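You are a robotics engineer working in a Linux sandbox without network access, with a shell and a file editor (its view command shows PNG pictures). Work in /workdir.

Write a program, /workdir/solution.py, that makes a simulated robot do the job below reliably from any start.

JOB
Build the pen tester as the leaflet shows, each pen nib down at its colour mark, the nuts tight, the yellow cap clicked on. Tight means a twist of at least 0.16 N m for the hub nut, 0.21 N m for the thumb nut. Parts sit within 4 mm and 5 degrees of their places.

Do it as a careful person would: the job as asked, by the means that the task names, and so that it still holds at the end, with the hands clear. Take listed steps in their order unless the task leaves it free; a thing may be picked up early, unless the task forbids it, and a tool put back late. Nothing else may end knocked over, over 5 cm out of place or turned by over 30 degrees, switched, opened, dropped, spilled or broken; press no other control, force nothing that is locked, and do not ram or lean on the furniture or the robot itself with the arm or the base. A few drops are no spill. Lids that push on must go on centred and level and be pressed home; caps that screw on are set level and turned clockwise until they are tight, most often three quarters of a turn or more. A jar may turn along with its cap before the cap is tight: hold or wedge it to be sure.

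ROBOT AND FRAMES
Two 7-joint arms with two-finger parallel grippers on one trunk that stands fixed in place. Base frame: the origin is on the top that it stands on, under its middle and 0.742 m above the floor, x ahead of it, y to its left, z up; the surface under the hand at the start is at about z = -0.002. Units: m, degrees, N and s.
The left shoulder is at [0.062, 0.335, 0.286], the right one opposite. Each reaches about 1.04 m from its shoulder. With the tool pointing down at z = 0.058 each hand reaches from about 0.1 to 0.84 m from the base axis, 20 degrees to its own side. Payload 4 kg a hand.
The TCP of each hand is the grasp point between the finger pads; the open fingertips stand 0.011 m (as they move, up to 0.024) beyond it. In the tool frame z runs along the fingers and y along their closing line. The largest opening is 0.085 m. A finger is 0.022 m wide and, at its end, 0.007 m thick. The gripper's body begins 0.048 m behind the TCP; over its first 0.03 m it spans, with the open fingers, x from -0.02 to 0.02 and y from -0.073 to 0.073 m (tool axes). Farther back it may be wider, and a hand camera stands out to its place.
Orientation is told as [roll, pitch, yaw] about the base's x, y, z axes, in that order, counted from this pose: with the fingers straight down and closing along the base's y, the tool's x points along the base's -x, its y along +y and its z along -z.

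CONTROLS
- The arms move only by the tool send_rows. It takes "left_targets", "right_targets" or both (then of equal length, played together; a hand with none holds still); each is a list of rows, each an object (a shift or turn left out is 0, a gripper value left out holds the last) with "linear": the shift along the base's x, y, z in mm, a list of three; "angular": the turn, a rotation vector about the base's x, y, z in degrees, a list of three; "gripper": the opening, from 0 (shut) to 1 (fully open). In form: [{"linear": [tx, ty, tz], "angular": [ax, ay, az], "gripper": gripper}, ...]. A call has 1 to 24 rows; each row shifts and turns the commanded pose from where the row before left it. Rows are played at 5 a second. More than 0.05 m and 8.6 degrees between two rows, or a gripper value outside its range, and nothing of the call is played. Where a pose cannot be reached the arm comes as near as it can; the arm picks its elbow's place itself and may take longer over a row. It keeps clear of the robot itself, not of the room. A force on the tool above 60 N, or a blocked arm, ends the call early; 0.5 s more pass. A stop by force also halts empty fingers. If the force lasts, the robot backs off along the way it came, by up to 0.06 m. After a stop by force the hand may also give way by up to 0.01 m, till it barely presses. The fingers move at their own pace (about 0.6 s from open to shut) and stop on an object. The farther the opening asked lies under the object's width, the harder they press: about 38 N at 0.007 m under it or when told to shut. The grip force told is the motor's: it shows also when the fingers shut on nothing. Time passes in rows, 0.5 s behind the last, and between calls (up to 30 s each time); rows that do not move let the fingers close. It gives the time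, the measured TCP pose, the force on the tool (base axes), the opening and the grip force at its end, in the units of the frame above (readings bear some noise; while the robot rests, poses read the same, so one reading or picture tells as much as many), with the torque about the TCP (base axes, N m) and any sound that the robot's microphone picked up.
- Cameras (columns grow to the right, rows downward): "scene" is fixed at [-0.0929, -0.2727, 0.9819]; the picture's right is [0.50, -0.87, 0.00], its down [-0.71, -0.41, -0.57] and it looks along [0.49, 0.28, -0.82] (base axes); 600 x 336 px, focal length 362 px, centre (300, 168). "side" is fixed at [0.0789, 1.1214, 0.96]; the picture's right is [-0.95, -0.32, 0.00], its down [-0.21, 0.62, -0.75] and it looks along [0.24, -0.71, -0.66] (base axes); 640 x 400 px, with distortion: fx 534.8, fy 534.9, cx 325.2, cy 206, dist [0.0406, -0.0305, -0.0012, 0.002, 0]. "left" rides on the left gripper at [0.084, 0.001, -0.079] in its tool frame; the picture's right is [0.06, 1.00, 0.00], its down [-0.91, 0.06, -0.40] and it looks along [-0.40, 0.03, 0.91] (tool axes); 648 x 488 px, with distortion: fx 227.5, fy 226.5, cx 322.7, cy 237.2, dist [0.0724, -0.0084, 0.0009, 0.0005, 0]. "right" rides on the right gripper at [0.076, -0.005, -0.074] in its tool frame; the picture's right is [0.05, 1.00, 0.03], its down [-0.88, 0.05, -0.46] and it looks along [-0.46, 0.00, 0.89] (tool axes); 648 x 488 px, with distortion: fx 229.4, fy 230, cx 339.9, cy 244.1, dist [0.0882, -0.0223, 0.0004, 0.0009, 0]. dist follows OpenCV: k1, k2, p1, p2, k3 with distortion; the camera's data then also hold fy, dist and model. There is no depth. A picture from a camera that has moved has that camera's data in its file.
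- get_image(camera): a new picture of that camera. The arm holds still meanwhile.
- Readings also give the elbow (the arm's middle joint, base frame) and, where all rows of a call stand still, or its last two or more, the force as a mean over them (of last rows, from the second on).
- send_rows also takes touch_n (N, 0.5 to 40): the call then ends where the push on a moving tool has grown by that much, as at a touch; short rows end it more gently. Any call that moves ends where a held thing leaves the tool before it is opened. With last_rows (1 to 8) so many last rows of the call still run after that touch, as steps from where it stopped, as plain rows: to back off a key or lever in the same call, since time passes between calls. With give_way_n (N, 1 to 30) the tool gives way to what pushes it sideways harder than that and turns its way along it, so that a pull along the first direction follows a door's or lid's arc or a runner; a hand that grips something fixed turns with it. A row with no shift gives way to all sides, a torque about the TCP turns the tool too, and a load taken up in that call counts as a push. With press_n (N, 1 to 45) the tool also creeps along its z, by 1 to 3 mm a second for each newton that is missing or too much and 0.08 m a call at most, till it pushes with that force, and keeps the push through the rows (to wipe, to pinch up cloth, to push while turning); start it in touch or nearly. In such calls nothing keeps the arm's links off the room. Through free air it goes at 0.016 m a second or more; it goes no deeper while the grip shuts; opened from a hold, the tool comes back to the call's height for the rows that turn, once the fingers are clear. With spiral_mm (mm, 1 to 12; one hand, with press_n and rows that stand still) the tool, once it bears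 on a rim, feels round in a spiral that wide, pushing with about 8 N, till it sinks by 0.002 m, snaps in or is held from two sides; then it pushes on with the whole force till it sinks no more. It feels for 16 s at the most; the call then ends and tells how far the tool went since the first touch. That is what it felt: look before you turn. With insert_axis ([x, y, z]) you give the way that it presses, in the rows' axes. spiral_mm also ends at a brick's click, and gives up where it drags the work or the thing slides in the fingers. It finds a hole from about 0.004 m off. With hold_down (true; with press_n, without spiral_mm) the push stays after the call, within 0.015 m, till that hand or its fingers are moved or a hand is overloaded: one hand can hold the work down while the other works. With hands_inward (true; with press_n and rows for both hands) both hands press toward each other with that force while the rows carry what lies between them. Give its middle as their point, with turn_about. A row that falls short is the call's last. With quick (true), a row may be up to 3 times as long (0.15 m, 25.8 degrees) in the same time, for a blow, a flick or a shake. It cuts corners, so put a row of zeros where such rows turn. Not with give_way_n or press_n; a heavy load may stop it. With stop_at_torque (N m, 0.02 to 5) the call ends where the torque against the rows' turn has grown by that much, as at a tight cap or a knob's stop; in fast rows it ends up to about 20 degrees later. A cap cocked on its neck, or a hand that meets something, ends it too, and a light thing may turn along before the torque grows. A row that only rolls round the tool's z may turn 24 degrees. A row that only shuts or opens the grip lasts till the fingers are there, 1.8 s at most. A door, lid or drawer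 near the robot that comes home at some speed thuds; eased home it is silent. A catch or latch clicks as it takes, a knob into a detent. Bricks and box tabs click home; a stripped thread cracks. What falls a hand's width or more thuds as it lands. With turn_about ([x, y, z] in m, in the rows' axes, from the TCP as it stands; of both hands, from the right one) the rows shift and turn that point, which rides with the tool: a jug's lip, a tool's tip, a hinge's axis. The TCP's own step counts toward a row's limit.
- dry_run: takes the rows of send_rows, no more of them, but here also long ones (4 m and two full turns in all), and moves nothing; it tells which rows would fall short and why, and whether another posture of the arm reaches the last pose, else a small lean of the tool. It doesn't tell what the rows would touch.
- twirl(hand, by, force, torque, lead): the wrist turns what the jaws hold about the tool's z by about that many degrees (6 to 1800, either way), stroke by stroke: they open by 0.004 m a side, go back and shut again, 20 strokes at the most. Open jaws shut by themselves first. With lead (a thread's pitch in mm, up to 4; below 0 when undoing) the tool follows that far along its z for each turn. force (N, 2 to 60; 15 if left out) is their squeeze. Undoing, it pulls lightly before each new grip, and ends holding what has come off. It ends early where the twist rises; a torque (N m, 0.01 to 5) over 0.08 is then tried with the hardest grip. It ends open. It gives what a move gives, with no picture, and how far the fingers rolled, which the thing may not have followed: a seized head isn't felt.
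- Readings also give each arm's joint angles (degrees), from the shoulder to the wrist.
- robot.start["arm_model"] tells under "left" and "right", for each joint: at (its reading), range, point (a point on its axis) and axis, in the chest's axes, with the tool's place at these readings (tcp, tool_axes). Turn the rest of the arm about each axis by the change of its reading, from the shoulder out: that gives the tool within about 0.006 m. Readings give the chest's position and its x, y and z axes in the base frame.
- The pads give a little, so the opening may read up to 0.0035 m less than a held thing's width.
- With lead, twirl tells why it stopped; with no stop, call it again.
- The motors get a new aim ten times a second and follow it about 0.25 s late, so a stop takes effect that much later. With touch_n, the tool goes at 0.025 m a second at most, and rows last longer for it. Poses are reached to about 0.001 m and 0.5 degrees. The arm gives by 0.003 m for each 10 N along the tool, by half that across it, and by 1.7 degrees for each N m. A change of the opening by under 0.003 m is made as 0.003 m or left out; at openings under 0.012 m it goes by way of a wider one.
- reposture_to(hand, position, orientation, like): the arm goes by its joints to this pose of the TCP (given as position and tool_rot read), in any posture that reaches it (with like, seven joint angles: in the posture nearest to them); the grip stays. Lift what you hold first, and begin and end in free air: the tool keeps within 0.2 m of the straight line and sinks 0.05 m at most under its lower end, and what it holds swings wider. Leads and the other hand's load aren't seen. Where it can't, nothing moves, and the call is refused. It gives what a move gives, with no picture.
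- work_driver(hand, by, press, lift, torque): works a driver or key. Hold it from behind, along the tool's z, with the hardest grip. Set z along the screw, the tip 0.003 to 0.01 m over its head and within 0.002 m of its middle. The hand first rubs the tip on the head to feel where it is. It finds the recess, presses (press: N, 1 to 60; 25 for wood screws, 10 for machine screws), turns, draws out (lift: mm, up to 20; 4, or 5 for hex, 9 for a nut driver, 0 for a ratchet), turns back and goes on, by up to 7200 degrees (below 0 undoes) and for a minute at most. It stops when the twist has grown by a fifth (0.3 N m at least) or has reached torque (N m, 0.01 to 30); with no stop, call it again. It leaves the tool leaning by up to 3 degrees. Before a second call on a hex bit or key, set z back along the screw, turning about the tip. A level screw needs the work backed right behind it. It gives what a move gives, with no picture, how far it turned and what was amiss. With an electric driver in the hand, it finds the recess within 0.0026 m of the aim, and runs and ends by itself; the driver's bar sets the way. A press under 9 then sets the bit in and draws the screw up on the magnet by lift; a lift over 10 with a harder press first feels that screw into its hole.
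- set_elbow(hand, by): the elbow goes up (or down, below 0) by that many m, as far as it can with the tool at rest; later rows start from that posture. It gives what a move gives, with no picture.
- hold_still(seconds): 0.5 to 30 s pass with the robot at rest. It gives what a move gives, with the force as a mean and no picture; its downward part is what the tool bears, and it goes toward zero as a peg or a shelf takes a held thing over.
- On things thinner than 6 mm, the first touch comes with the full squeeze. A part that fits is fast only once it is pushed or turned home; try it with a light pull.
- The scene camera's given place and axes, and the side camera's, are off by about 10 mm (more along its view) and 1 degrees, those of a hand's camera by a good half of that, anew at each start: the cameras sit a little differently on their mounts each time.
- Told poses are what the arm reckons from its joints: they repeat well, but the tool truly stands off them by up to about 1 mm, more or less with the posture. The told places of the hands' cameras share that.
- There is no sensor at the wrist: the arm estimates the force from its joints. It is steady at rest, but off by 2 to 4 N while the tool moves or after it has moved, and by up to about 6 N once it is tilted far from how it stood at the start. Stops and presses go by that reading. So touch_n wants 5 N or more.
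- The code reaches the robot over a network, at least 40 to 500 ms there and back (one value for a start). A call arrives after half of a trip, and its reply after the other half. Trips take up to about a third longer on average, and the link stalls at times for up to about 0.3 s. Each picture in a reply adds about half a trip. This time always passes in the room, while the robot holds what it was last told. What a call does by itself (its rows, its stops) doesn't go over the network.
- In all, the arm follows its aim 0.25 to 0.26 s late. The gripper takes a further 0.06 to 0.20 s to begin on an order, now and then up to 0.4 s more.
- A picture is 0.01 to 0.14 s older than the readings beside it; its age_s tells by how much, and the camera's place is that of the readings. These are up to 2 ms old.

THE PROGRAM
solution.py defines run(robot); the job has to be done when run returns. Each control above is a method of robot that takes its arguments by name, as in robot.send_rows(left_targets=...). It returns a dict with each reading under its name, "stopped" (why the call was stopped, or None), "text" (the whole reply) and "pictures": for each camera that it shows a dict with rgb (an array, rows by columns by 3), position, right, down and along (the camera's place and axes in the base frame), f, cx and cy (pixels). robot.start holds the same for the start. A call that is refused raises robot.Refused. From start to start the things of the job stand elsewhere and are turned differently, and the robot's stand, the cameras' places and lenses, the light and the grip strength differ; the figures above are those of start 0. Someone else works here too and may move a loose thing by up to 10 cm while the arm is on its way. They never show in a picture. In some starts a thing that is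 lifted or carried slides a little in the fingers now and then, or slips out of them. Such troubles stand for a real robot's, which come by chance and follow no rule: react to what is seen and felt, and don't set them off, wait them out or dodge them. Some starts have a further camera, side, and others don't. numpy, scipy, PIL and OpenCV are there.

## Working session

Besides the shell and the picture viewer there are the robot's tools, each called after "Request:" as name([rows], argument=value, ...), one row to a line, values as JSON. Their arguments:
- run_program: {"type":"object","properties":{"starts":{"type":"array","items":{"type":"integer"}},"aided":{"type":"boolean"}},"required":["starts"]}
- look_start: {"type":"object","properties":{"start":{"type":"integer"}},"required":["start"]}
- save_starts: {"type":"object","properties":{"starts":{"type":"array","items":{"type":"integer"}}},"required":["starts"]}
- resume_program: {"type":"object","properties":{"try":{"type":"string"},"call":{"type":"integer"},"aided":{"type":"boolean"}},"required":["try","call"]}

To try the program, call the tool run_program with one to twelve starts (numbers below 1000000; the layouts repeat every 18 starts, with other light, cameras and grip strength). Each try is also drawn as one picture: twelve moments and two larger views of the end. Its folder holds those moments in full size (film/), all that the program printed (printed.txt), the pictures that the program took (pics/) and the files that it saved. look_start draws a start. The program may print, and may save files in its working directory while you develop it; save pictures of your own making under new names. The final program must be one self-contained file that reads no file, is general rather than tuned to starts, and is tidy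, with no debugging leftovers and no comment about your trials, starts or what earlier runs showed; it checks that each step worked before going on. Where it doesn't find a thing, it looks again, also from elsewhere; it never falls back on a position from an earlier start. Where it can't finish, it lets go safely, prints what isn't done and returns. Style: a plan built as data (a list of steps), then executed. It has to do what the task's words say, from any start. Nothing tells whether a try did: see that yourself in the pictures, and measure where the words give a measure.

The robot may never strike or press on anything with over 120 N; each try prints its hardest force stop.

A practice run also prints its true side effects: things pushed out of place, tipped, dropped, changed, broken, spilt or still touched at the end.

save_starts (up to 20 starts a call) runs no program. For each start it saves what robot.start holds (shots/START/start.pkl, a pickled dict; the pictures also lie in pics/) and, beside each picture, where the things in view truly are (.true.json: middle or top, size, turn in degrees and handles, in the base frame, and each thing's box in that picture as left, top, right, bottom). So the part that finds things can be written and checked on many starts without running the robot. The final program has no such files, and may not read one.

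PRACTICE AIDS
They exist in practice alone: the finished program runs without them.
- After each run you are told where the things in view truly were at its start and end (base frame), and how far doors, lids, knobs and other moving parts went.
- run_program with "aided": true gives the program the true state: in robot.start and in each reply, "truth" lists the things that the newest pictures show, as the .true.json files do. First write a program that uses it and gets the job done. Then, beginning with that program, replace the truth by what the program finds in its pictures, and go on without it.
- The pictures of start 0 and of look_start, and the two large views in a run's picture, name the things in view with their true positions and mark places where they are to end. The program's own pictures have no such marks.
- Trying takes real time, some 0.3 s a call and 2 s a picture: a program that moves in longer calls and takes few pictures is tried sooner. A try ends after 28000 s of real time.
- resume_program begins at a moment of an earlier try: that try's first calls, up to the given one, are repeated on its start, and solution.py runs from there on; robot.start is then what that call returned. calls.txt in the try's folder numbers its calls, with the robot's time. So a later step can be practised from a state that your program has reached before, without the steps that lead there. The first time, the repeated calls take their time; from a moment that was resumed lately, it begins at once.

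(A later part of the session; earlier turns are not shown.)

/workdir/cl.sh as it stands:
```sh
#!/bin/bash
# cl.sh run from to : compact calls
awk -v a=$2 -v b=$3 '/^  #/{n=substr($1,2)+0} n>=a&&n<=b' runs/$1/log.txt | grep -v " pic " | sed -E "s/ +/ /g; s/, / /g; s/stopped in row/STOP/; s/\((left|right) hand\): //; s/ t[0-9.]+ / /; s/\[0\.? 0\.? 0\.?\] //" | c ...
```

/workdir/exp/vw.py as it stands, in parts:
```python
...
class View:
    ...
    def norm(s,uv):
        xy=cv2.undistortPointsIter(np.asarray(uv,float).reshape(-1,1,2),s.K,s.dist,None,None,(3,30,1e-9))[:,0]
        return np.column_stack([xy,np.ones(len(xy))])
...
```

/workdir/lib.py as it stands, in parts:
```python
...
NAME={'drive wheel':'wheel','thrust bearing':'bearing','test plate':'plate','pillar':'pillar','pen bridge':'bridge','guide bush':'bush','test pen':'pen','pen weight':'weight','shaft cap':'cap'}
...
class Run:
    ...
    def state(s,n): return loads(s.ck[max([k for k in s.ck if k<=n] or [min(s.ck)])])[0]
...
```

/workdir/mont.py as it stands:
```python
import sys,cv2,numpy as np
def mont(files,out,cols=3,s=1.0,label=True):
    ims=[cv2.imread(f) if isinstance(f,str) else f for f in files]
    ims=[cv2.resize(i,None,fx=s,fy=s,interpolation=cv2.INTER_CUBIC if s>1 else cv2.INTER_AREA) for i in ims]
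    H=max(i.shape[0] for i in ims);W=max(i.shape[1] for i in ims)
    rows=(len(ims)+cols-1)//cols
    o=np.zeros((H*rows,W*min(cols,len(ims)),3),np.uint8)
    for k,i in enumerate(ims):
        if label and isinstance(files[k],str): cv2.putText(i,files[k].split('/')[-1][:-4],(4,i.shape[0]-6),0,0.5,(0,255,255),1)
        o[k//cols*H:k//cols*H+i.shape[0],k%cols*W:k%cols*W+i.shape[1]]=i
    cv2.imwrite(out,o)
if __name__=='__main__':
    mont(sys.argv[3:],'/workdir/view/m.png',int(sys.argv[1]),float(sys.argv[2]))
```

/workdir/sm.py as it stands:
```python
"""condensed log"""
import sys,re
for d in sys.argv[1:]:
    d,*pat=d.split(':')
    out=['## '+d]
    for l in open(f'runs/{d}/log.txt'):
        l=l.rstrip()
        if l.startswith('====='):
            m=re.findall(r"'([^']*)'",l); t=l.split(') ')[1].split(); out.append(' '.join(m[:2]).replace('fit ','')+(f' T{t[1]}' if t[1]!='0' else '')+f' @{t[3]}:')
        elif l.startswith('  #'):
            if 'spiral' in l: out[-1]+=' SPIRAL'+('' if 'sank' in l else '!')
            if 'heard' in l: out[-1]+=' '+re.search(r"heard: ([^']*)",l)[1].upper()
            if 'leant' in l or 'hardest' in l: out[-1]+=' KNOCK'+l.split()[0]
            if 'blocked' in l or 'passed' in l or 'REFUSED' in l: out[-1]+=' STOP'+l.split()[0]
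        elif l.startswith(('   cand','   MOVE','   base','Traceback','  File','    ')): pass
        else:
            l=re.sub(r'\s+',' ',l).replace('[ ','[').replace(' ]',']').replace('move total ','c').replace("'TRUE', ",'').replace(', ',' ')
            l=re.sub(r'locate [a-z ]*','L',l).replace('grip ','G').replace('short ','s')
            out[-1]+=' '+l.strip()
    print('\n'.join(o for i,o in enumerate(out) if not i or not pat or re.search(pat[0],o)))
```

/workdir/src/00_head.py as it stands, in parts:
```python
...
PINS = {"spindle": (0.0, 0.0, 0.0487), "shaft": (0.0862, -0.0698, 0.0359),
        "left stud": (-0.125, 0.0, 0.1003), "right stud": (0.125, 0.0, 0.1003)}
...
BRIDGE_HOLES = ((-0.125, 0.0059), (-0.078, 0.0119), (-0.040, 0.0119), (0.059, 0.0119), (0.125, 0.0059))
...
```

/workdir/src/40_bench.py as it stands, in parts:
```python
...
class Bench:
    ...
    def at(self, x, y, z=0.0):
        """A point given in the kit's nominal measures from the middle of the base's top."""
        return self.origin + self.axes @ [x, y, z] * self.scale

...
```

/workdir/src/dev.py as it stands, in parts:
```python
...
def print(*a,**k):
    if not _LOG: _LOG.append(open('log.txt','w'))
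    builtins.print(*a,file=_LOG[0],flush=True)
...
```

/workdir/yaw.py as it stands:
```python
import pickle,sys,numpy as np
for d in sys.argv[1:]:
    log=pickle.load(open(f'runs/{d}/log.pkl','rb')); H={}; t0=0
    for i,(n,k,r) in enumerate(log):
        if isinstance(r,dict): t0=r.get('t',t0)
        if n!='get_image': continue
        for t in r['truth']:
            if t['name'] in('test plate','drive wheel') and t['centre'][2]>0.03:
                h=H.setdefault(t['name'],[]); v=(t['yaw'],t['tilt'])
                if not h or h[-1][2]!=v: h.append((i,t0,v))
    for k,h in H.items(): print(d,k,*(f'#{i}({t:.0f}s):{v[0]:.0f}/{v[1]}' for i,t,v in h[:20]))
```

```bash
cd /workdir && cat > fin.py <<'E'
"""end state from the last aided pictures: offsets (mm) of the fitted parts from their places"""
from lib import *
for d in sys.argv[1:]:
    R=Run(d); B=R.state(1e9).bench; out={}
    for (place,kind),p in B.built.items():
        x=dict(PINS).get(place) or (min((x for x,_ in BRIDGE_HOLES),key=lambda x:np.linalg.norm((B.at(x,0)-p.top)[:2])),0)
        for n in R.ns[::-1]:
            T=[t for t in R.log[n][2].get('truth') or [] if NAME.get(t['name'])==kind and np.linalg.norm(t['centre']-p.middle)<0.018]
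            if T: out.setdefault(kind,[]).append('%.1f/%d'%(1000*np.linalg.norm((T[0]['centre']-B.at(*x[:2]))[:2]),T[0]['tilt'])); break
    print(d,*(k[:3]+' '+' '.join(v) for k,v in out.items()))
E
python3 fin.py 016_start{36,37,38,40,43}; python3 yaw.py 016_start{36,37,38,40,43} | grep plate | cut -c1-200;  for s in 36 37 38 40 42 43 44; do python3 sm.py "016_start$s: T[0-9]|SPIRAL|SLID|STOP|KNOCK|: the"; done | cut -c1-250
```

```text
016_start36 bea 0.2/0 whe 1.0/0 pla 0.8/0 cap 0.4/0 pil 0.4/0 1.4/0 bri 0.2/0 bus 0.5/0 0.3/0 0.9/0 pen 0.5/2 1.3/2 0.9/1 wei 2.3/2 3.1/2
016_start37 bea 0.2/0 whe 0.2/0 pla 0.2/0 cap 0.2/0 pil 1.0/0 0.9/0 bri 0.2/0 bus 0.6/0 0.8/0 0.5/0 pen 0.6/2 1.0/3 0.5/1 wei 2.4/2 4.1/3 1.9/1
016_start38 bea 0.7/0 whe 1.0/0 pla 1.0/0 cap 0.6/0 pil 0.7/0 1.0/0 bri 0.7/0 bus 0.6/0 0.5/0 1.2/0 pen 1.6/2 0.5/2 1.2/2 wei 3.3/2 2.6/2 3.1/2
016_start40 bea 0.8/0 whe 1.3/0 pla 0.8/0 cap 0.4/0 pil 0.7/0 0.7/0 bri 0.8/0 bus 0.1/0 0.1/0 0.5/0 pen 0.1/1 1.1/2 0.5/2 wei 1.5/1 2.9/2 1.8/2
016_start43 bea 1.6/0 whe 1.1/0 pla 1.6/0 cap 1.1/0 pil 1.1/0 0.9/0 bri 1.4/0 bus 1.7/0 1.7/0 1.7/0 pen 2.7/2 2.6/2 2.0/2 wei 4.7/2 4.8/2 3.4/2
016_start36 test plate #250(560s):156/0 #257(570s):155/0
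016_start37 test plate #279(672s):-32/0
016_start38 test plate #200(454s):176/0 #695(1474s):174/0
016_start40 test plate #158(375s):-93/0 #160(378s):-92/0
016_start43 test plate #268(620s):31/0
## 016_start36
survey @0:
bearing @170: c29.7 L[0.8 -0. -0.] 0.71 L[-0.8 0.8 0.] 0.42 L[-0. -0.4 0.] 0.42 G([-0.6 0.1 -0.2] 0) G([0.5 -0.3 0.4] 0) s-0.0 L[0.5 0.2 -2.4] 0.59
wheel @199: c29.6 L[-0.9 -0.7 -0.] 0.79 L[2. -1.9 0.] 0.03 fit wheel at the shaft: the wheel is no longer where it was
wheel T1 @205: c28.6 L[-0.5 -1.2 -0.] 0.8 L[0.1 0.5 -0.] 0.79 L[-0.3 0. 0.] 0.63 G([-0.4 -0.4 0.1] 0) G([-0.6 0.5 0.2] 0) s33.5 SPIRAL s0.4 L[-0.1 -0.3 -0.7] 0.73
plate @236: c30.3 L[0.2 -0.2 0.] 0.58 L[-0.6 -0.3 0.] 0.69 L[-0.5 -0.3 0.] 0.3 G([0.1 0.1 -0.2] 0) G([-0.5 0.2 -0.4] 0) s-0.3 L[0. 0.2 -0.1] 0.66
cap @259: c28.7 L[-1.6 1.5 0.] 0.45 L[1.7 -0.9 -0.] 0.57 L[-1.4 0.6 -0.] 0.56 G([2.7 1.0 0.3] 0) G([1.9 0.9 -0.2] 0) s5.4 SPIRAL s-1.0 L[1.2 -0.1 -0.1] 0.45
click cap @286: L[-0.7 -0.7 0.] 0.39 L[0.5 0.1 -0.6] 0.45 SNAP cap [0. -0.2 -1.2] L[-0.2 0.7 -0.1] 0.42
hub nut @301: c25.9 L[0.1 0.1 -0.] 0.59 L[-0.5 -1.4 0.] 0.53 L[-0.8 0.5 0.] 0.52 grip grip s1.7 L[-0. 0.2 0.9] 0.58
tighten hub nut @320: L[0.8 -0.7 0.] 0.69 L[-0. -0. 0.4] 0.62 L[0.8 0.3 -1.8] 0.59
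pillar @378: c34.6 L[-0.1 -1. 0.] 0.54 L[-0.5 -0.2 0.] 0.84 L[0. -0.1 -0.] 0.42 G([-0.2 0.0 -0.4] 0) G([0.7 0.6 -0.5] 0) s-0.1 L[-0.1 0.1 0.4] 0.58
pillar @403: c34.6 L[-0.1 -0.3 -0.] 0.53 L[0.4 0. 0.] 0.46 L[-0.6 -0.2 0.] 0.46 G([-0.2 0.7 -0.1] 0) G([0.0 0.5 0.5] 0) s-0.1 L[-0.5 0.1 -1.] 0.56
bridge @427: c28.6 L[-0.7 -0.4 0.] 0.7 L[-0.2 -0.2 0.] 0.58 L[-0.1 -0.3 0.] 0.65 G([0.6 -0.0 -0.7] 0) G([0.3 0.0 -0.6] 0) s-0.3 L[-0. -0. -0.1] 0.46
thumb nut @454: c31.3 L[0.8 0.6 -0.] 0.46 L[-0.3 -1.1 -0.] 0.39 fit thumb nut at the left stud: the thumb nut slipped out of the fingers
thumb nut T1 @468: c29.4 L[0.1 -0.6 0.] 0.43 L[-0.2 -0.5 -0.] 0.52 L[0.3 0.7 0.] 0.58 grip grip s4.9 SPIRAL s1.4 L[0.2 -0.4 2.3] 0.47
tighten thumb nut @497: L[-0.4 -0.6 0.] 0.48 L[0. -0.1 -0.4] 0.44 L[-0. 0.3 0.6] 0.38
thumb nut @562: c26.1 L[-1. -0.1 -0.] 0.47 L[-0.2 -0.8 -0.] 0.55 L[-1.7 -0.5 0.] 0.59 grip grip s5.6 SPIRAL s0.9 L[1.1 -0.1 2.3] 0.49
tighten thumb nut @582: L[-0.2 -0. 0.] 0.5 L[0. -0.1 0.] 0.46 L[0.1 0.1 0.6] 0.45
read_marks @648: marks [[0.0 0.0 1.0] [0.0 1.0 0.0] [1.0 0.0 0.0]] [array([-0.79 0.93 0.45] dtype=float32) array([-0.7  -0.31 -1.09] dtype=float32) array([-0.9  -0.82 -0.13] dtype=float32)]
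bush @650: c25.7 L[-1.6 -0.6 0.] 0.66 L[0.2 -0.4 0.] 0.59 L[-0.7 1.2 -0.] 0.44 G([-0.4 0.5 0.4] 0) G([-0.1 -0.4 0.4] 0) s0.5 L[-0.3 -0.5 -0.] 0.68
bush @668: c25.9 L[-0.8 -0.3 -0.] 0.63 L[0.1 -0.4 0.] 0.54 THUD fit bush at the blue mark: the bush slipped out of the fingers
bush T1 @676: c33.1 L[0.1 -1. 0.] 0.67 L[-0.3 -0. 0.] 0.61 L[-0.3 0.7 -0.] 0.53 G([0.3 0.3 -2.2] 0) G([0.1 0.5 -2.6] 1) s-1.5 L[-0.4 -0.9 1.1] 0.68
bush @706: c29.9 L[-0.3 -0.7 0.] 0.69 L[-0.7 -0.5 0.] 0.62 L[-0.4 0.7 -0.] 0.53 G([0.8 -0.1 -0.1] 0) G([0.5 0.5 0.2] 0) s0.2 L[-0.2 -0.1 0.1] 0.64
green pen @726: c29.1 L[0. -0.5 0.] 0.38 L[0.2 0.7 -0.] 0.4 L[0.3 -0.6 0.] 0.67 G([-0.2 -0.3 -0.4] 1) G([0.7 -0.5 0.4] 1) s-0.8 L[0.8 1.2 0.3] 0.51
blue pen @745: c29.2 L[-0.5 -0.3 0.] 0.39 L[0.7 -0.2 0.] 0.37 L[0.2 0.2 0.] 0.7 G([1.1 0.5 0.1] 1) G([0.9 0.2 -0.2] 1) s-0.1 L[1.3 -0.2 0.1] 0.56
red pen @763: c29.2 L[-0.4 -0.8 -0.] 0.32 L[0.7 0.2 -0.] 0.19 fit red pen at the red mark: the red pen is no longer where it was
red pen T1 @767: c30.1 L[-0.8 -0.1 0.] 0.53 L[1.1 -0.1 -0.] 0.5 L[-0.3 -0.2 0.] 0.68 G([0.8 -0.5 0.5] 1) G([-0.1 -0.9 -0.2] 1) s-1.2 L[1.6 -1.4 0.7] 0.49
weight @821: c27.7 L[-1.1 -1.1 0.] 0.48 L[-0.4 0.7 0.] 0.36 L[0.8 0.1 0.] 0.47 G([-0.1 0.3 0.2] 0) G([-0.5 -0.4 -0.4] 0) s1.4 L[0.1 1.3 1.3] 0.53
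weight @839: c27.5 L[-1.8 -1.9 0.] 0.42 L[1. 0.4 -0.] 0.53 L[-1.2 0. 0.] 0.59 G([1.0 0.5 0.1] 0) G([1.0 0.5 -0.3] 0) s0.6 L[2.3 -2.8 -1.4] 0.52
weight @857: c30.5 L[0.3 0.7 0.] 0.32 L[-0.1 -0.6 -0.] 0.79 fit weight at the red mark: the weight slipped out of the fingers
weight T1 @869: c114.0 L[-0.5 -1. -0.] 0.32 L[0.1 0.7 -0.] 0.39 G([-1.0 0.4 -0.1] 90) s-0.6 c57.7 L[-1. -0. -0.] 0.36 L[-0.1 -0.8 -0.] 0.36 STOP#912 fit weight at the red mark: reposture_to was refused: it found no way there; nothing moved
weight T2 @912: STOP#914 fit weight at the red mark: reposture_to was refused: it found no way there; nothing moved
weight T3 @914: KeyError: 'gave up' 
## 016_start37
survey @0:
bearing @202: c34.9 L[0.1 0.3 -0.] 0.58 L[-0.4 -0.3 0.] 0.51 L[0.2 -0.5 -0.] 0.02 G([0.3 0.8 -0.8] 0) G([0.4 0.2 -1.3] 0) s32.9 SPIRAL s-0.3 L[0.4 -0.6 -1.2] 0.57
wheel @228: c41.3 L[-0.2 -0.1 -0.] 0.81 L[1.2 -3.2 0.] 0.79 fit wheel at the shaft: the fingers did not get hold of the wheel
wheel T1 @242: c36.0 L[-1. 0.5 0.] 0.78 L[-1. -0.5 0.] 0.85 L[-0.5 1. 0.] 0.58 G([0.4 0.0 -0.1] 0) G([0.6 -0.2 -0.5] 0) s0.1 L[-0. -0.1 0.8] 0.8
plate @268: c35.6 L[-0.2 -0.1 -0.] 0.59 L[-0.5 -0.6 0.] 0.65 L[-0.1 -0.3 -0.] 0.01 G([0.0 -0.2 -0.8] 0) G([0.6 -0.0 -0.9] 0) s0.0 L[-1.1 -0.2 -0.2] 0.67
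cap @289: c31.9 L[-0.4 0.6 0.] 0.38 L[-0.1 0.2 -0.] 0.44 L[0.7 0.1 0.] 0.02 G([1.9 0.1 -0.9] 0) G([1.7 0.0 -0.8] 0) s5.6 SPIRAL s-1.3 L[-1.8 -0.8 -2.1] 0.42
click cap @310: L[0.6 1.3 0.] 0.29 L[-0.1 -0.8 0.1] 0.41 SNAP cap [0. -0.1 -1.2] L[0.2 0.3 -1.3] 0.38
hub nut @333: c26.0 L[0.1 -0.1 0.] 0.51 L[-0.7 1. -0.] 0.63 L[0.3 -0.1 0.] 0.32 grip grip s-1.4 L[-0.6 -0.6 0.3] 0.54
tighten hub nut @351: L[0.6 0.2 0.] 0.64 L[-0. 0. 0.3] 0.6 L[-0. -0.3 0.7] 0.58
pillar @404: c37.2 L[-0. -1. -0.] 0.43 L[0.3 0.3 0.] 0.39 L[1.1 -1.9 -0.] 0.31 G([1.0 -0.4 -0.5] 1) G([0.7 0.3 -1.0] 1) s-0.4 L[-0.2 0.4 0.3] 0.47
pillar @429: c32.7 L[-0.1 0.1 -0.] 0.31 L[-0.7 0.5 -0.] 0.81 L[-0.6 -0.1 0.] 0.16 G([1.1 0.1 -0.1] 1) G([0.2 -0.3 -0.6] 1) s-0.4 L[-0.4 -0.2 0.4] 0.55
bridge @451: c28.7 L[0.6 0.5 0.] 0.66 L[-0.3 -1.1 0.] 0.53 L[-0.2 0.1 0.] 0.61 G([-0.3 0.1 -0.3] 0) G([0.2 -0.2 -0.9] 0) s-0.7 L[-0. 0.6 0.3] 0.45
thumb nut @478: c29.7 L[-0.9 1.5 0.] 0.45 L[1. -0.2 0.] 0.38 L[0.3 -0.2 0.] 0.34 grip grip s-0.6 L[-0.2 -0.5 0.6] 0.4
tighten thumb nut @504: L[-0.1 -0.7 0.] 0.4 L[0. -0.1 0.1] 0.35 L[1. 0.1 1.4] 0.38
thumb nut @561: c27.3 L[-1.5 0.6 0.] 0.45 L[-0.7 -0.7 -0.] 0.56 L[-0.4 0.9 -0.] 0.61 grip grip s-0.9 L[-0.2 -0.3 0.1] 0.48
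tighten thumb nut @580: L[0. -0.4 0.] 0.43 L[0.1 -0. 0.1] 0.45 L[0.6 -0.2 -0.2] 0.41
read_marks @628: marks [[0.0 0.0 1.0] [0.0 1.0 0.0] [0.87 0.0 0.0]] [array([-1.02 0.86 0.26] dtype=float32) array([-0.75 -0.31 -1.02] dtype=float32) array([-0.79 -0.79 -0.22] dtype=float32)]
bush @631: c27.5 L[-0.9 0.4 -0.] 0.42 L[-0. -0.5 0.] 0.65 L[0. 0.4 -0.] 0.52 G([0.6 0.3 -0.3] 0) G([0.2 -0.0 -0.5] 0) s20.9 SPIRAL s-0.4 L[-0.6 -0.6 0.1] 0.58
bush @657: c29.8 L[0.7 -0.7 0.] 0.64 L[0.2 -0.4 0.] 0.47 L[0.3 0.2 -0.] 0.41 G([0.5 0.7 -1.4] 0) G([0.3 0.2 -1.1] 0) s20.6 SPIRAL s-1.2 L[-0.5 -0.7 1.] 0.6
bush @683: c29.0 L[-1.5 0.1 -0.] 0.43 L[-0.1 -0.2 0.] 0.7 L[0. 0.2 -0.] 0.33 G([0.5 -0.4 -0.0] 0) G([1.4 0.6 0.4] 0) s21.8 SPIRAL s-0.1 L[0.4 -0.9 0.6] 0.6
green pen @705: c30.0 L[0.6 -1.6 0.] 0.55 L[0.4 -0.5 0.] 0.45 L[0.4 -0.5 0.] 0.66 G([2.2 0.3 -1.2] 1) G([1.9 0.5 -1.1] 1) s-1.5 L[0.9 -1.4 -0.8] 0.39
blue pen @724: c30.6 L[0.7 -1.1 0.] 0.51 L[0.9 -0.2 0.] 0.36 L[-0.4 0.1 0.] 0.64 G([2.3 1.0 -0.1] 2) G([1.8 1.0 -0.5] 2) s-0.6 L[-0.1 -2.1 1.1] 0.35
red pen @742: c30.5 L[0.5 -1.5 0.] 0.5 L[0.1 -0. 0.] 0.45 L[-0.6 -0.2 0.] 0.58 G([2.1 0.1 -0.4] 1) G([2.8 -0.2 -0.2] 1) s-1.1 L[1.3 -0.9 0.3] 0.44
weight @760: c36.7 L[0. -0.5 -0.] 0.59 L[-0.2 0.3 -0.] 0.58 L[0.2 1.6 0.] 0.46 G([0.4 -0.1 0.1] 0) G([0.7 -0.6 -0.6] 0) s0.8 L[0.5 -1.9 0.3] 0.49
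weight @785: c31.2 L[-0.1 1.4 -0.] 0.57 L[-0.5 0.7 0.] 0.51 L[-1. 0.7 0.] 0.46 G([0.4 -0.3 -0.1] 0) G([-0.1 0.1 -1.1] 0) s1.0 L[-0.7 -2.6 1.] 0.49
weight @811: c28.1 L[-0.6 0.8 0.] 0.45 L[0.2 1.3 0.] 0.32 L[-1.1 2. 0.] 0.33 G([0.1 -0.3 -0.7] 0) G([-0.7 -0.4 -0.6] 0) s1.4 L[1.1 -1.7 1.1] 0.48
withdraw @830: The pen tester is built.
## 016_start38
survey @0:
bearing @146: c30.6 L[-0.4 -0.2 -0.] 0.45 L[0.1 0.5 -0.] 0.64 L[0.1 -0.1 0.] 0.31 G([-0.1 -0.0 -0.8] 0) G([0.1 -0.6 -0.2] 0) s-0.1 L[0.2 -0. 0.1] 0.55
wheel @165: c29.0 L[-1. 1.1 0.] 0.78 L[-0.7 0.6 0.] 0.86 L[-1.4 -0.2 0.] 0.35 G([1.4 0.0 0.3] 0) G([2.5 1.6 -0.6] 0) s0.1 L[0.5 -0.1 1.6] 0.76
plate @187: c41.3 L[1. -0.7 0.] 0.71 L[0.1 -0. 0.] 0.59 L[-0.1 -0.5 0.] 0.19 G([0.8 -0.1 -1.2] 0) SLID [1.5 0.4 4.9] G([0.5 -0.1 -0.3] 0) s0.7 L[0.2 0.1 0.3] 0.63
cap @209: c29.5 L[-0.8 1.2 0.] 0.56 L[0.3 0.9 0.] 0.35 L[-1.8 0.6 -0.] 0.28 G([1.8 -0.3 1.3] 0) G([0.9 -0.8 1.2] 0) s0.2 L[0.4 1.3 -0.5] 0.41
click cap @231: L[-1.3 0. 0.] 0.35 L[-0.1 -0.6 -0.2] 0.44 SNAP cap [0. -1.2] L[0.6 -0.4 0.1] 0.43
hub nut @245: c30.0 L[-0.1 -1.2 0.] 0.45 L[-0.2 0.5 -0.] 0.54 L[0.5 -0.4 -0.] 0.36 grip grip s2.0 L[0.1 0.3 2.] 0.54
tighten hub nut @271: L[-0.7 -0.1 0.] 0.55 L[0. -0.1 -0.1] 0.55 L[0.7 -0.1 0.9] 0.53
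pillar @345: c33.4 L[0.5 -0.5 0.] 0.62 L[0.1 0.3 0.] 0.4 L[0.7 -0.5 -0.] 0.5 G([0.0 -0.2 -0.7] 0) G([1.0 -0.4 -0.8] 0) s-0.3 L[0.3 0.3 0.1] 0.61
pillar @365: c33.8 L[0.4 -0.6 -0.] 0.67 L[0.1 0.1 0.] 0.4 L[0.8 -0.2 -0.] 0.37 G([0.3 -0.3 -1.1] 0) G([0.3 0.8 -0.2] 0) s-0.1 L[0.2 -0. -0.1] 0.6
bridge @384: c27.9 L[0.2 -0.3 0.] 0.55 L[0.2 -0.9 0.] 0.45 L[0.7 -0.1 0.] 0.46 G([-0.0 0.8 0.3] 1) G([0.4 -0.2 -0.4] 1) s-0.1 L[0.3 0.1 0.5] 0.41
thumb nut @403: c26.9 L[0.5 -0.6 0.] 0.39 L[-0.3 -0. 0.] 0.37 L[0.8 -0.5 0.] 0.54 grip grip s1.2 L[-0.3 -0.2 2.8] 0.43
tighten thumb nut @421: L[-0.5 0.2 0.] 0.47 L[0. 0. -0.2] 0.44 L[0.6 0.2 1.3] 0.38
thumb nut @481: c33.5 L[-0.7 -1.8 -0.] 0.37 L[-0.1 0.8 0.] 0.36 L[-1.4 0.2 0.] 0.29 grip grip s1.1 L[0.1 0. 2.8] 0.4
tighten thumb nut @509: L[1.4 -0.5 0.] 0.46 L[-0.1 0.2 -1.2] 0.42 L[0.9 1.3 2.1] 0.38
read_marks @574: marks [[0.0 0.0 1.0] [0.0 1.0 0.0] [1.0 0.0 0.0]] [array([-0.56 1.08 0.39] dtype=float32) array([-0.47 -0.26 -1.18] dtype=float32) array([-0.85 -0.87 -0.25] dtype=float32)]
bush @576: c29.0 L[-0.2 -0.6 0.] 0.72 L[-0.1 -0.5 0.] 0.57 L[-0.6 1. -0.] 0.47 G([0.2 0.5 -0.5] 0) G([-0.4 -0.2 -0.6] 0) s-0.5 L[-0. -0.7 1.] 0.62
bush @599: c26.7 L[-0.2 -0.1 -0.] 0.61 L[-0.1 -1.1 0.] 0.52 L[-0.2 -0.4 0.] 0.43 G([0.6 0.8 -1.0] 0) G([-0.6 0.4 -1.0] 0) s-0.2 L[0.1 0.5 0.7] 0.6
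bush @617: c26.8 L[-0.4 0.2 -0.] 0.67 L[0.9 -0. 0.] 0.58 L[0.1 0.2 -0.] 0.54 G([0.5 -0.0 -0.7] 0) G([-0.1 -0.3 -0.4] 0) s23.5 SPIRAL s-0.5 L[-0.6 -0.6 1.] 0.63
green pen @639: c30.8 L[0.2 -0.1 0.] 0.59 L[1. -1. 0.] 0.52 L[-0.2 0.7 0.] 0.66 G([-1.4 0.2 0.3] 2) G([-1.8 0.0 -0.1] 1) s-0.7 L[0.2 1. 1.1] 0.51
blue pen @660: c30.8 L[0. -0.7 0.] 0.57 L[0.2 -0.6 0.] 0.42 L[-0.1 0.3 0.] 0.68 G([0.7 -0.2 0.2] 1) G([0.9 -0.9 0.2] 1) s-0.0 L[1.3 -0.5 1.] 0.48
red pen @678: c30.7 L[0.6 -0. 0.] 0.56 L[1. -0.9 0.] 0.38 L[-0. -0.1 0.] 0.63 G([-1.6 1.0 9.9] 1) G([-1.6 0.8 9.7] 1) s8.8 SPIRAL! s6.3 L[1.7 -1.4 0.7] 0.5
weight @697: c31.7 L[0. 1. 0.] 0.37 L[1.3 0.5 -0.] 0.37 L[1.8 0.2 0.] 0.48 G([-0.5 0.1 -0.1] 0) G([0.1 -0.4 -0.1] 0) s0.9 L[1.4 2. 2.6] 0.44
weight @720: c30.7 L[0.6 -1.1 0.] 0.45 L[0.1 -0.1 0.] 0.33 L[-3.7 -0.7 0.] 0.58 G([0.8 0.4 -0.2] 0) G([1.5 -0.1 0.2] 0) s1.4 L[-0.3 -0. -0.1] 0.48
weight @741: c42.1 L[-0.5 0.1 0.] 0.29 L[-0.7 -0.3 0.] 0.18 fit weight at the red mark: the weight is no longer where it was
weight T1 @747: c42.3 L[0.1 0. 0.] 0.48 L[-1. 0.6 0.] 0.49 L[-0.6 -0.6 0.] 0.5 G([0.3 -0.2 -0.5] 0) G([0.3 -0.3 -0.9] 0) s0.8 L[0.7 1. 0.1] 0.35
withdraw @783: The pen tester is built.
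## 016_start40
survey @0:
bearing @92: c29.9 L[0.5 -0.1 -0.] 0.55 L[-0.6 0.2 0.] 0.45 L[0.2 -0. -0.] 0.44 G([0.7 -0.3 -0.5] 1) G([0.4 0.8 -1.3] 1) s-0.3 L[-0.2 0.2 -0.3] 0.57
wheel @116: c28.7 L[-0.1 0.3 -0.] 0.82 L[0.2 -0.5 -0.] 0.78 L[-0.6 -0.3 -0.] 0.38 SLID [1.1 0.5 11.6] G([0.6 -0.1 1.2] 1) G([0.8 0.2 1.3] 1) s1.7 L[-0.1 0.2 0.3] 0.79
plate @140: c28.9 L[0.5 0.3 -0.] 0.7 L[0.3 -0.3 0.] 0.53 L[-0.1 -0.3 -0.] 0.37 G([1.3 0.8 -0.3] 0) G([0.5 -0.1 -1.4] 0) s3.6 L[0.2 0.2 -0.3] 0.6
cap @167: c28.0 L[-0.3 -0.2 0.] 0.5 L[-0.4 -0.3 0.] 0.33 L[0. 0.3 -0.] 0.49 G([-0.1 0.5 -0.1] 0) G([0.4 0.5 -1.3] 0) s-1.2 L[-0.5 0.6 1.] 0.5
click cap @185: L[-0.1 0. 0.] 0.62 L[-0.1 -0.1 0.] 0.52 SNAP cap [0. -0.3 -1.6] L[0.4 0. 0.4] 0.48
hub nut @199: c43.6 L[-0.1 -0.3 0.] 0.52 L[0.1 -0.1 0.] 0.51 L[-0.3 -0.3 0.] 0.45 grip grip s2.1 L[0. -0.3 2.4] 0.61
tighten hub nut @223: L[-0.4 0.7 0.] 0.68 L[0. -0.1 -0.3] 0.66 L[0.2 -0.1 0.2] 0.59
pillar @301: c32.5 L[-0.4 0. 0.] 0.65 L[-0.2 0.3 -0.] 0.84 L[-0.7 -0.6 0.] 0.48 G([1.1 -0.1 -1.0] 0) G([0.5 0.3 1.5] 0) s1.9 L[0.2 0.2 -0.2] 0.66
pillar @320: c34.3 L[0.1 -0.8 -0.] 0.63 L[-0.3 0.3 -0.] 0.63 L[0. 0. -0.] 0.42 G([0.5 0.4 -0.6] 0) G([0.7 -0.4 -0.9] 0) s-0.2 L[0.3 -0.4 -0.3] 0.56
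bridge @344: c31.4 L[-0.3 0.1 -0.] 0.67 L[-0.3 0.5 0.] 0.59 L[0.1 0.2 0.] 0.56 G([-0.2 0.2 -0.3] 0) G([-0.5 -0.5 -0.3] 0) s-0.1 L[0. 0.9 -0.7] 0.43
thumb nut @368: c29.3 L[-0.9 0.2 -0.] 0.44 L[0.8 -0.2 -0.] 0.38 L[0.1 -0.3 -0.] 0.61 grip grip s4.9 SPIRAL s1.0 L[-0.3 -0.1 2.2] 0.44
tighten thumb nut @389: L[-0.7 -0.1 0.] 0.51 L[-0. 0. 0.5] 0.5 L[0.9 -0.2 0.4] 0.44
thumb nut @467: c28.0 L[-0.1 -0.7 0.] 0.43 L[-1. 0.1 -0.] 0.47 THUD fit thumb nut at the right stud: the thumb nut slipped out of the fingers
thumb nut T1 @480: c33.1 L[-0.6 -0.4 0.] 0.44 L[-0.1 0.2 -0.] 0.42 L[-0.7 -0.3 0.] 0.35 grip grip s1.2 L[-0.3 -0. 2.7] 0.45
tighten thumb nut @509: L[0.5 -0.2 0.] 0.51 L[0.1 0.2 -0.4] 0.48 L[0.3 0.2 0.5] 0.4
read_marks @586: marks [[0.0 0.0 1.0] [0.0 1.0 0.0] [1.0 0.0 0.0]] [array([-0.61 1.05 0.26] dtype=float32) array([-0.53 -0.32 -1.27] dtype=float32) array([-0.73 -0.86 -0.26] dtype=float32)]
bush @589: c25.7 L[-0.2 0.2 0.] 0.7 L[0.5 -0.5 0.] 0.58 L[0.4 0.1 -0.] 0.52 G([-0.6 0.4 -0.2] 0) G([0.5 0.5 -0.8] 0) s21.1 SPIRAL s-2.2 L[0.3 -1.2 1.1] 0.67
bush @609: c25.7 L[-0.5 -0. 0.] 0.68 L[0.1 -0.7 0.] 0.57 L[0.8 -0.3 -0.] 0.5 G([1.0 1.3 -1.6] 0) G([0.6 0.7 -0.6] 0) s21.5 SPIRAL s-0.8 L[-0.2 -1.2 0.5] 0.66
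bush @628: c45.2 L[-0.7 -0.1 0.] 0.7 L[-0.3 -0.1 0.] 0.69 L[0.3 -0.5 -0.] 0.51 G([-0.1 0.3 -0.6] 0) G([-0.1 -0.6 -0.4] 0) s20.8 SPIRAL s-1.3 L[-0.5 -1.2 0.4] 0.62
green pen @651: c31.8 L[-0.7 -0.2 0.] 0.65 L[0.1 -0.2 0.] 0.47 L[-0.3 0.2 0.] 0.62 G([1.1 -0.2 -1.4] 1) G([0.6 -1.1 -0.1] 1) s-1.2 L[-0.1 0.1 -0.4] 0.45
blue pen @676: c29.5 L[-1.5 -0.1 0.] 0.66 L[0.4 0.3 -0.] 0.49 L[-0.4 0.5 0.] 0.64 G([-1.4 -0.9 -0.2] 1) G([-2.2 -0.3 -0.5] 1) s-0.3 L[-1. -0.7 -0.8] 0.47
red pen @695: c29.8 L[-1.5 0.2 0.] 0.64 L[0.5 0.2 -0.] 0.33 L[0.2 0.7 0.] 0.64 G([-1.2 -0.7 -0.3] 1) G([-1.4 -0.4 -1.4] 1) s-1.0 L[-0.3 -1.3 0.3] 0.5
weight @713: c27.1 L[-0.7 0.6 -0.] 0.61 L[0.2 0.2 0.] 0.51 L[0.2 -0.3 -0.] 0.58 G([0.7 -0.2 -0.6] 0) G([0.9 -0.6 -1.8] 0) s0.9 L[-1.3 -1.7 1.4] 0.52
weight @732: c29.2 L[0.1 0.2 0.] 0.4 L[0.4 -1.1 0.] 0.58 L[1.1 -1.4 0.] 0.62 G([0.1 -0.2 -0.7] 0) G([0.2 -0.1 -0.8] 0) s0.4 L[-0.6 -0.5 1.2] 0.49
weight @757: c27.1 L[-0.3 -0.8 0.] 0.31 L[-1. 0.4 -0.] 0.68 L[0.9 -0.5 0.] 0.64 G([0.6 0.1 -1.0] 0) G([-0.2 -0.5 -0.1] 0) s1.5 L[-0.2 -0.6 0.5] 0.49
withdraw @775: The pen tester is built.
## 016_start42
survey @0:
bearing @283: c28.8 L[-0.6 0.3 -0.] 0.48 L[-0.2 0.5 -0.] 0.8 L[-1. 0.1 -0.] 0.58 G([0.5 -0.4 -1.5] 0) G([0.5 -0.5 -0.7] 0) s-0.2 L[0.7 -0.2 0.4] 0.58
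wheel @302: c26.6 L[-0.8 -0.1 0.] 0.83 L[-0.4 0.6 0.] 0.86 L[-0.6 -1.2 0.] 0.37 G([0.2 0.2 -0.1] 0) G([0.9 -0.1 -0.7] 0) s-0.0 L[-0.6 0.2 1.1] 0.76
plate @320: c40.9 L[1.6 -0.3 -0.] 0.58 L[0.1 -0.3 0.] 0.6 L[-0.8 -0.7 -0.] 0.34 G([-0.2 -0.2 -0.7] 0) G([0.6 -0.4 -0.8] 0) s-0.1 L[0.1 -0.7 -0.1] 0.61
cap @343: fit cap at the shaft: the cap was not found
cap T1 @343: KeyError: 'gave up' 
## 016_start43
survey @0:
bearing @185: c39.3 L[-1.4 -0.1 -0.] 0.4 L[-0.3 0.1 0.] 0.02 fit bearing at the spindle: the bearing is no longer where it was
bearing T1 @190: c41.2 L[-0.2 -0.1 -0.] 0.75 L[-0.5 0.1 -0.] 0.77 L[-1. -0.3 -0.] 0.47 G([-1.1 0.7 0.3] 0) G([-0.8 0.2 -0.4] 0) s0.1 L[-0.2 -0.2 -0.7] 0.6
wheel @229: c29.5 L[-0.1 -0.4 -0.] 0.79 L[-0.6 0. 0.] 0.0 fit wheel at the shaft: the wheel is no longer where it was
wheel T1 @233: c28.4 L[0.2 0. -0.] 0.79 L[-0.1 0.3 -0.] 0.79 L[-0.5 0.6 0.] 0.67 G([0.7 0.2 -0.0] 0) G([2.0 -0.0 0.9] 0) s0.2 L[0. 0.2 -0.6] 0.78
plate @259: c27.5 L[-0.4 0.4 -0.] 0.57 L[0.8 0.3 -0.] 0.47 L[0.1 0.2 0.] 0.17 G([-0.4 -0.4 -0.7] 0) G([-0.6 -0.5 -0.5] 0) s-0.5 L[0.2 -0.6 -0.5] 0.63
cap @277: c28.3 L[0.1 -0.5 0.] 0.47 L[0.7 -0.4 0.] 0.38 L[-0.3 0.5 -0.] 0.42 G([-0.2 -0.9 -0.5] 0) G([-0.6 -1.2 -0.6] 0) s4.7 SPIRAL s-0.9 L[-1. -0. 0.] 0.52
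click cap @296: L[0.2 0.2 0.] 0.58 L[-0. 0. -0.1] 0.49 SNAP cap [0. -0.2 -1.2] L[0.6 0.2 0.2] 0.52
hub nut @310: c32.9 L[-1. 0.1 0.] 0.55 L[0. -0.5 0.] 0.57 L[-1.2 -0.2 0.] 0.31 grip grip s1.9 L[-0.2 0.2 2.5] 0.65
tighten hub nut @335: L[-0.3 -0.6 0.] 0.7 L[0. -0.1 0.] 0.68 L[0.9 -0. -0.1] 0.66
pillar @395: c33.2 L[-0.1 -1. -0.] 0.57 L[0.5 0.1 0.] 0.47 L[-0.9 -0.8 0.] 0.53 G([0.3 0.1 -0.2] 0) G([0.0 -0.0 -0.3] 0) s-0.2 L[0.3 -0.6 -0.8] 0.64
pillar @415: c33.1 L[-1.2 -0.3 -0.] 0.52 L[-0. -0.2 -0.] 0.8 L[-1.6 -0.5 -0.] 0.36 G([0.2 -0.1 -0.7] 0) G([1.2 -0.1 -1.4] 0) s-0.3 L[0.2 -0.3 -0.4] 0.65
bridge @435: c36.3 L[-1.6 -0.9 0.] 0.73 L[-0.5 -0. 0.] 0.7 L[0.1 0.7 0.] 0.69 G([0.2 0.7 -0.6] 0) G([0.6 0.6 -1.2] 0) s-0.3 L[-0.2 0.5 -0.4] 0.48
thumb nut @460: c28.3 L[-1.4 0.1 0.] 0.47 L[-0.5 -0.3 -0.] 0.57 L[-2.2 -0.6 0.] 0.52 grip grip s2.0 L[0.7 -0.1 2.4] 0.57
tighten thumb nut @479: L[-0.5 0.1 0.] 0.58 L[0. -0.1 0.1] 0.55 L[0.8 0.1 -0.7] 0.48
thumb nut @539: c25.9 L[-1.4 -0. -0.] 0.47 L[0. -0.8 -0.] 0.59 L[-1.4 -1.3 0.] 0.53 grip grip s6.3 SPIRAL s1.8 L[0.1 -0. 2.7] 0.52
tighten thumb nut @558: L[-0.4 0.9 0.] 0.6 L[0.2 -0. -0.7] 0.53 L[1. -0.7 0.1] 0.44
read_marks @615: marks [[0.0 0.0 1.0] [0.0 1.0 0.0] [1.0 0.0 0.0]] [array([-0.91 1.14 0.52] dtype=float32) array([-0.84 -0.37 -1.17] dtype=float32) array([-0.95 -0.97 -0.15] dtype=float32)]
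bush @618: c25.9 L[-1.2 -0.1 0.] 0.68 L[0.5 -0.3 0.] 0.73 L[-0.1 -0. -0.] 0.57 G([0.1 -0.3 -0.5] 0) G([0.4 -0.0 -0.4] 0) s0.1 L[0. -1.4 0.3] 0.47
bush @639: c34.7 L[-1.4 -0.3 0.] 0.72 L[0.6 -0.1 0.] 0.65 L[-0.1 -0.7 -0.] 0.44 G([0.5 0.2 -0.9] 0) G([-0.1 -0.5 -0.2] 0) s-0.3 L[0.2 -0.7 0.6] 0.5
bush @658: c38.8 L[-0.7 -0.3 0.] 0.67 L[0.2 0.2 0.] 0.6 L[0. 0.2 -0.] 0.57 G([0.3 -0.2 -1.1] 0) G([0.2 -0.1 -0.0] 0) s-0.2 L[-0.6 -0.6 -0.1] 0.61
green pen @680: c29.9 L[-1.2 -0. 0.] 0.44 L[-0.1 0.4 -0.] 0.45 L[0.5 0.7 0.] 0.68 G([-0.8 0.3 -0.5] 1) G([-0.8 0.5 -1.2] 1) s-0.4 L[-2.4 0.6 0.9] 0.48
blue pen @698: c30.1 L[-0.5 0.5 0.] 0.64 L[-0.1 0.4 0.] 0.47 L[-0.1 0.9 0.] 0.69 G([-1.1 -0.6 -1.0] 1) G([-2.0 -0.7 -0.7] 1) s-0.6 L[-1.5 -0.9 0.4] 0.51
red pen @716: c30.3 L[-0.4 1.2 0.] 0.59 L[0.5 0.1 0.] 0.45 L[0.8 0. 0.] 0.66 G([-1.1 0.3 -0.3] 1) G([-1.2 0.1 -1.3] 1) s-1.0 L[-1.3 -1.5 -0.1] 0.48
weight @734: c27.1 L[-1.5 0. -0.] 0.5 L[-0.3 -0.1 0.] 0.8 L[0.7 -0.7 0.] 0.42 G([0.5 -0.8 -0.1] 0) G([0.3 0.5 -0.6] 0) s0.7 L[-2.4 -0.3 -0.9] 0.58
weight @753: c27.3 L[0.2 1. 0.] 0.37 L[-0.6 -0.2 -0.] 0.75 L[0. 0.2 0.] 0.61 G([-0.3 0.3 0.2] 0) G([-0.6 0.5 -0.4] 0) s1.4 L[-2.1 -0.8 1.1] 0.54
weight @772: c29.7 L[-0.1 -1. 0.] 0.29 L[0.1 0.7 0.] 0.42 L[1.2 -0.2 0.] 0.51 G([1.2 -0.4 0.3] 0) G([0.2 -0.8 0.4] 0) s0.7 L[-0.2 -0.7 1.5] 0.5
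withdraw @794: The pen tester is built.
## 016_start44
survey @0: survey: the arm was stopped on its way
survey T1 @74: STOP#132 STOP#137 STOP#141 STOP#142 STOP#143 survey: the arm was stopped on its way
survey T2 @151: survey: the arm was stopped on its way
survey T3 @152: KeyError: 'gave up' 
```

```bash
cd /workdir && ./cl.sh 016_start44 72 75 420; ./cl.sh 016_start44 149 152 420;  ./cl.sh 016_start36 908 913 300
```

```text
 #72 l 13 [-210.2 -291.7 0. ] [85.0] -> [0.0163 -0.2055 0.3146] [0.1 29.4 75.2] F[1.6 -0.7 -3.3] M-0.03 w0.0852 g0.0 q[63 16 -36 97 7 41 6] 
 #74 l 14 [154.6 262.6 0. ] [85.0] -> [0.1714 0.0573 0.3148] [0.0 -0.7 114.2] F[-0.4 -0.5 -1.8] M-0.04 w0.0852 g0.1 q[43 0 -24 105 0 76 -2] 
survey: the arm was stopped on its way
===== Step(action='survey' part=None place=None) try 1 call 74
 #75 r 11 [130.4 156.7 -3.7] -> [0.1517 -0.3894 0.3663] [-0.1 0.2 29.7] F[-0.7 -0.3 0.7] M0.05 w0.0852 g0.1 q[-76 -32 -15 115 -8 96 -88] 
 #149 l 13 [ 42.2 300.3 0. ] [85.0] -> [0.1343 0.0397 0.2426] [0.2 0.2 99.0] F[0.3 -0.7 -3.4] M-0.06 w0.0852 g0.0 q[78 3 4 116 0 61 6] 
 #150 l 22 [ 489.5 -318.3 -23. ] [85.0] -> [0.5179 -0.1687 0.2412] [0.1 25.6 134.7] F[-15.0 16.0 -2.7] M-0.12 w0.0852 g0.0 q[58 36 18 74 -15 46 8] 
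 #151 l 14 [-29.2 356.7 0. ] [85.0] -> [0.4987 0.1815 0.2426] [-0.1 17.3 -176.5] F[-1.0 -0.8 -1.9] M-0.15 w0.0852 g0.1 q[56 17 42 106 -7 45 -17] 
survey: the arm was stopped on its way
===== Step(action='survey' part=None place=None) try 2 call 151
 #152 r 5 [ 0.1 3.5 14.9] -> [0.5045 -0.2106 0.4048] [12.3 -12.1 -19.2] F[-0.5 1.0 1.3] M0.12 w0.0852 g0.0 q[44 8 38 84 -11 74 157] 
survey: the arm was stopped on its way
===== Step(action='survey' part=None place=None) try 3 call 152
Traceback (most recent call last):
 File "solution.py" line 1913 in run
 try: _run(REC)
 ~~~~^^^^^
 File "solution.py" line 1845 in run
 if not builder.carry_out(step):
 ~~~~~~~~~~~~~~~~~^^^^^^
 File "solution.py" line 1801 in carry_out
 if self.tries >= 3 or self.tries and "not found" in LAST[-1]: raise KeyError("gave up") # DEV
 ^^^^^^^^^^^^^^^^^^^^^^^^^
KeyError: 'gave up'

 #908 l 8 [ 15.1 -26.7 -25.7] {'touch_n': 10} -> [0.2624 -0.3127 0.0242] [-0.2 50.1 119.4] F[1.0 1.4 4.0] M0.14 w0.0409 g0.0 q[64 59 -22 106 143 42 -146] 
 #909 l 1 [0.0] -> [0.2623 -0.3125 0.0241] [-0.2 50.1 119.4] F[1.3 1.5 3.9] M0.12 w0.0262 g33.3 q[64 59 -22 106 143 42 -146] 
 #910 l 2 [ 0. 0. 12.] -> [0.2621 -0.3126 0.0368] [-0.2 50.0 119.4] F[1.0 0.7 1.4] M-0.06 w0.0262 g33.3 q[64 57 -22 106 142 41 -145] 
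 #911 l 5 [37.1 46.6 77.9] -> [0.2989 -0.2656 0.114] [0.1 41.3 132.5] F[-0.8 1.3 0.8] M0.07 w0.0262 g34.4 q[72 41 -7 104 98 23 -119] 
 #912 reposture_to REFUSED it found no way there; nothing moved
fit weight at the red mark: reposture_to was refused: it found no way there; nothing moved
===== Step(action='fit' part='weight' place='red mark') try 2 call 912
 #913 l 2 [ 0. 0. 12.] -> [0.2999 -0.2658 0.1256] [0.1 41.3 132.5] F[-0.5 1.8 0.5] M0.05 w0.0262 g33.7 q[72 40 -7 103 94 23 -114] 
```

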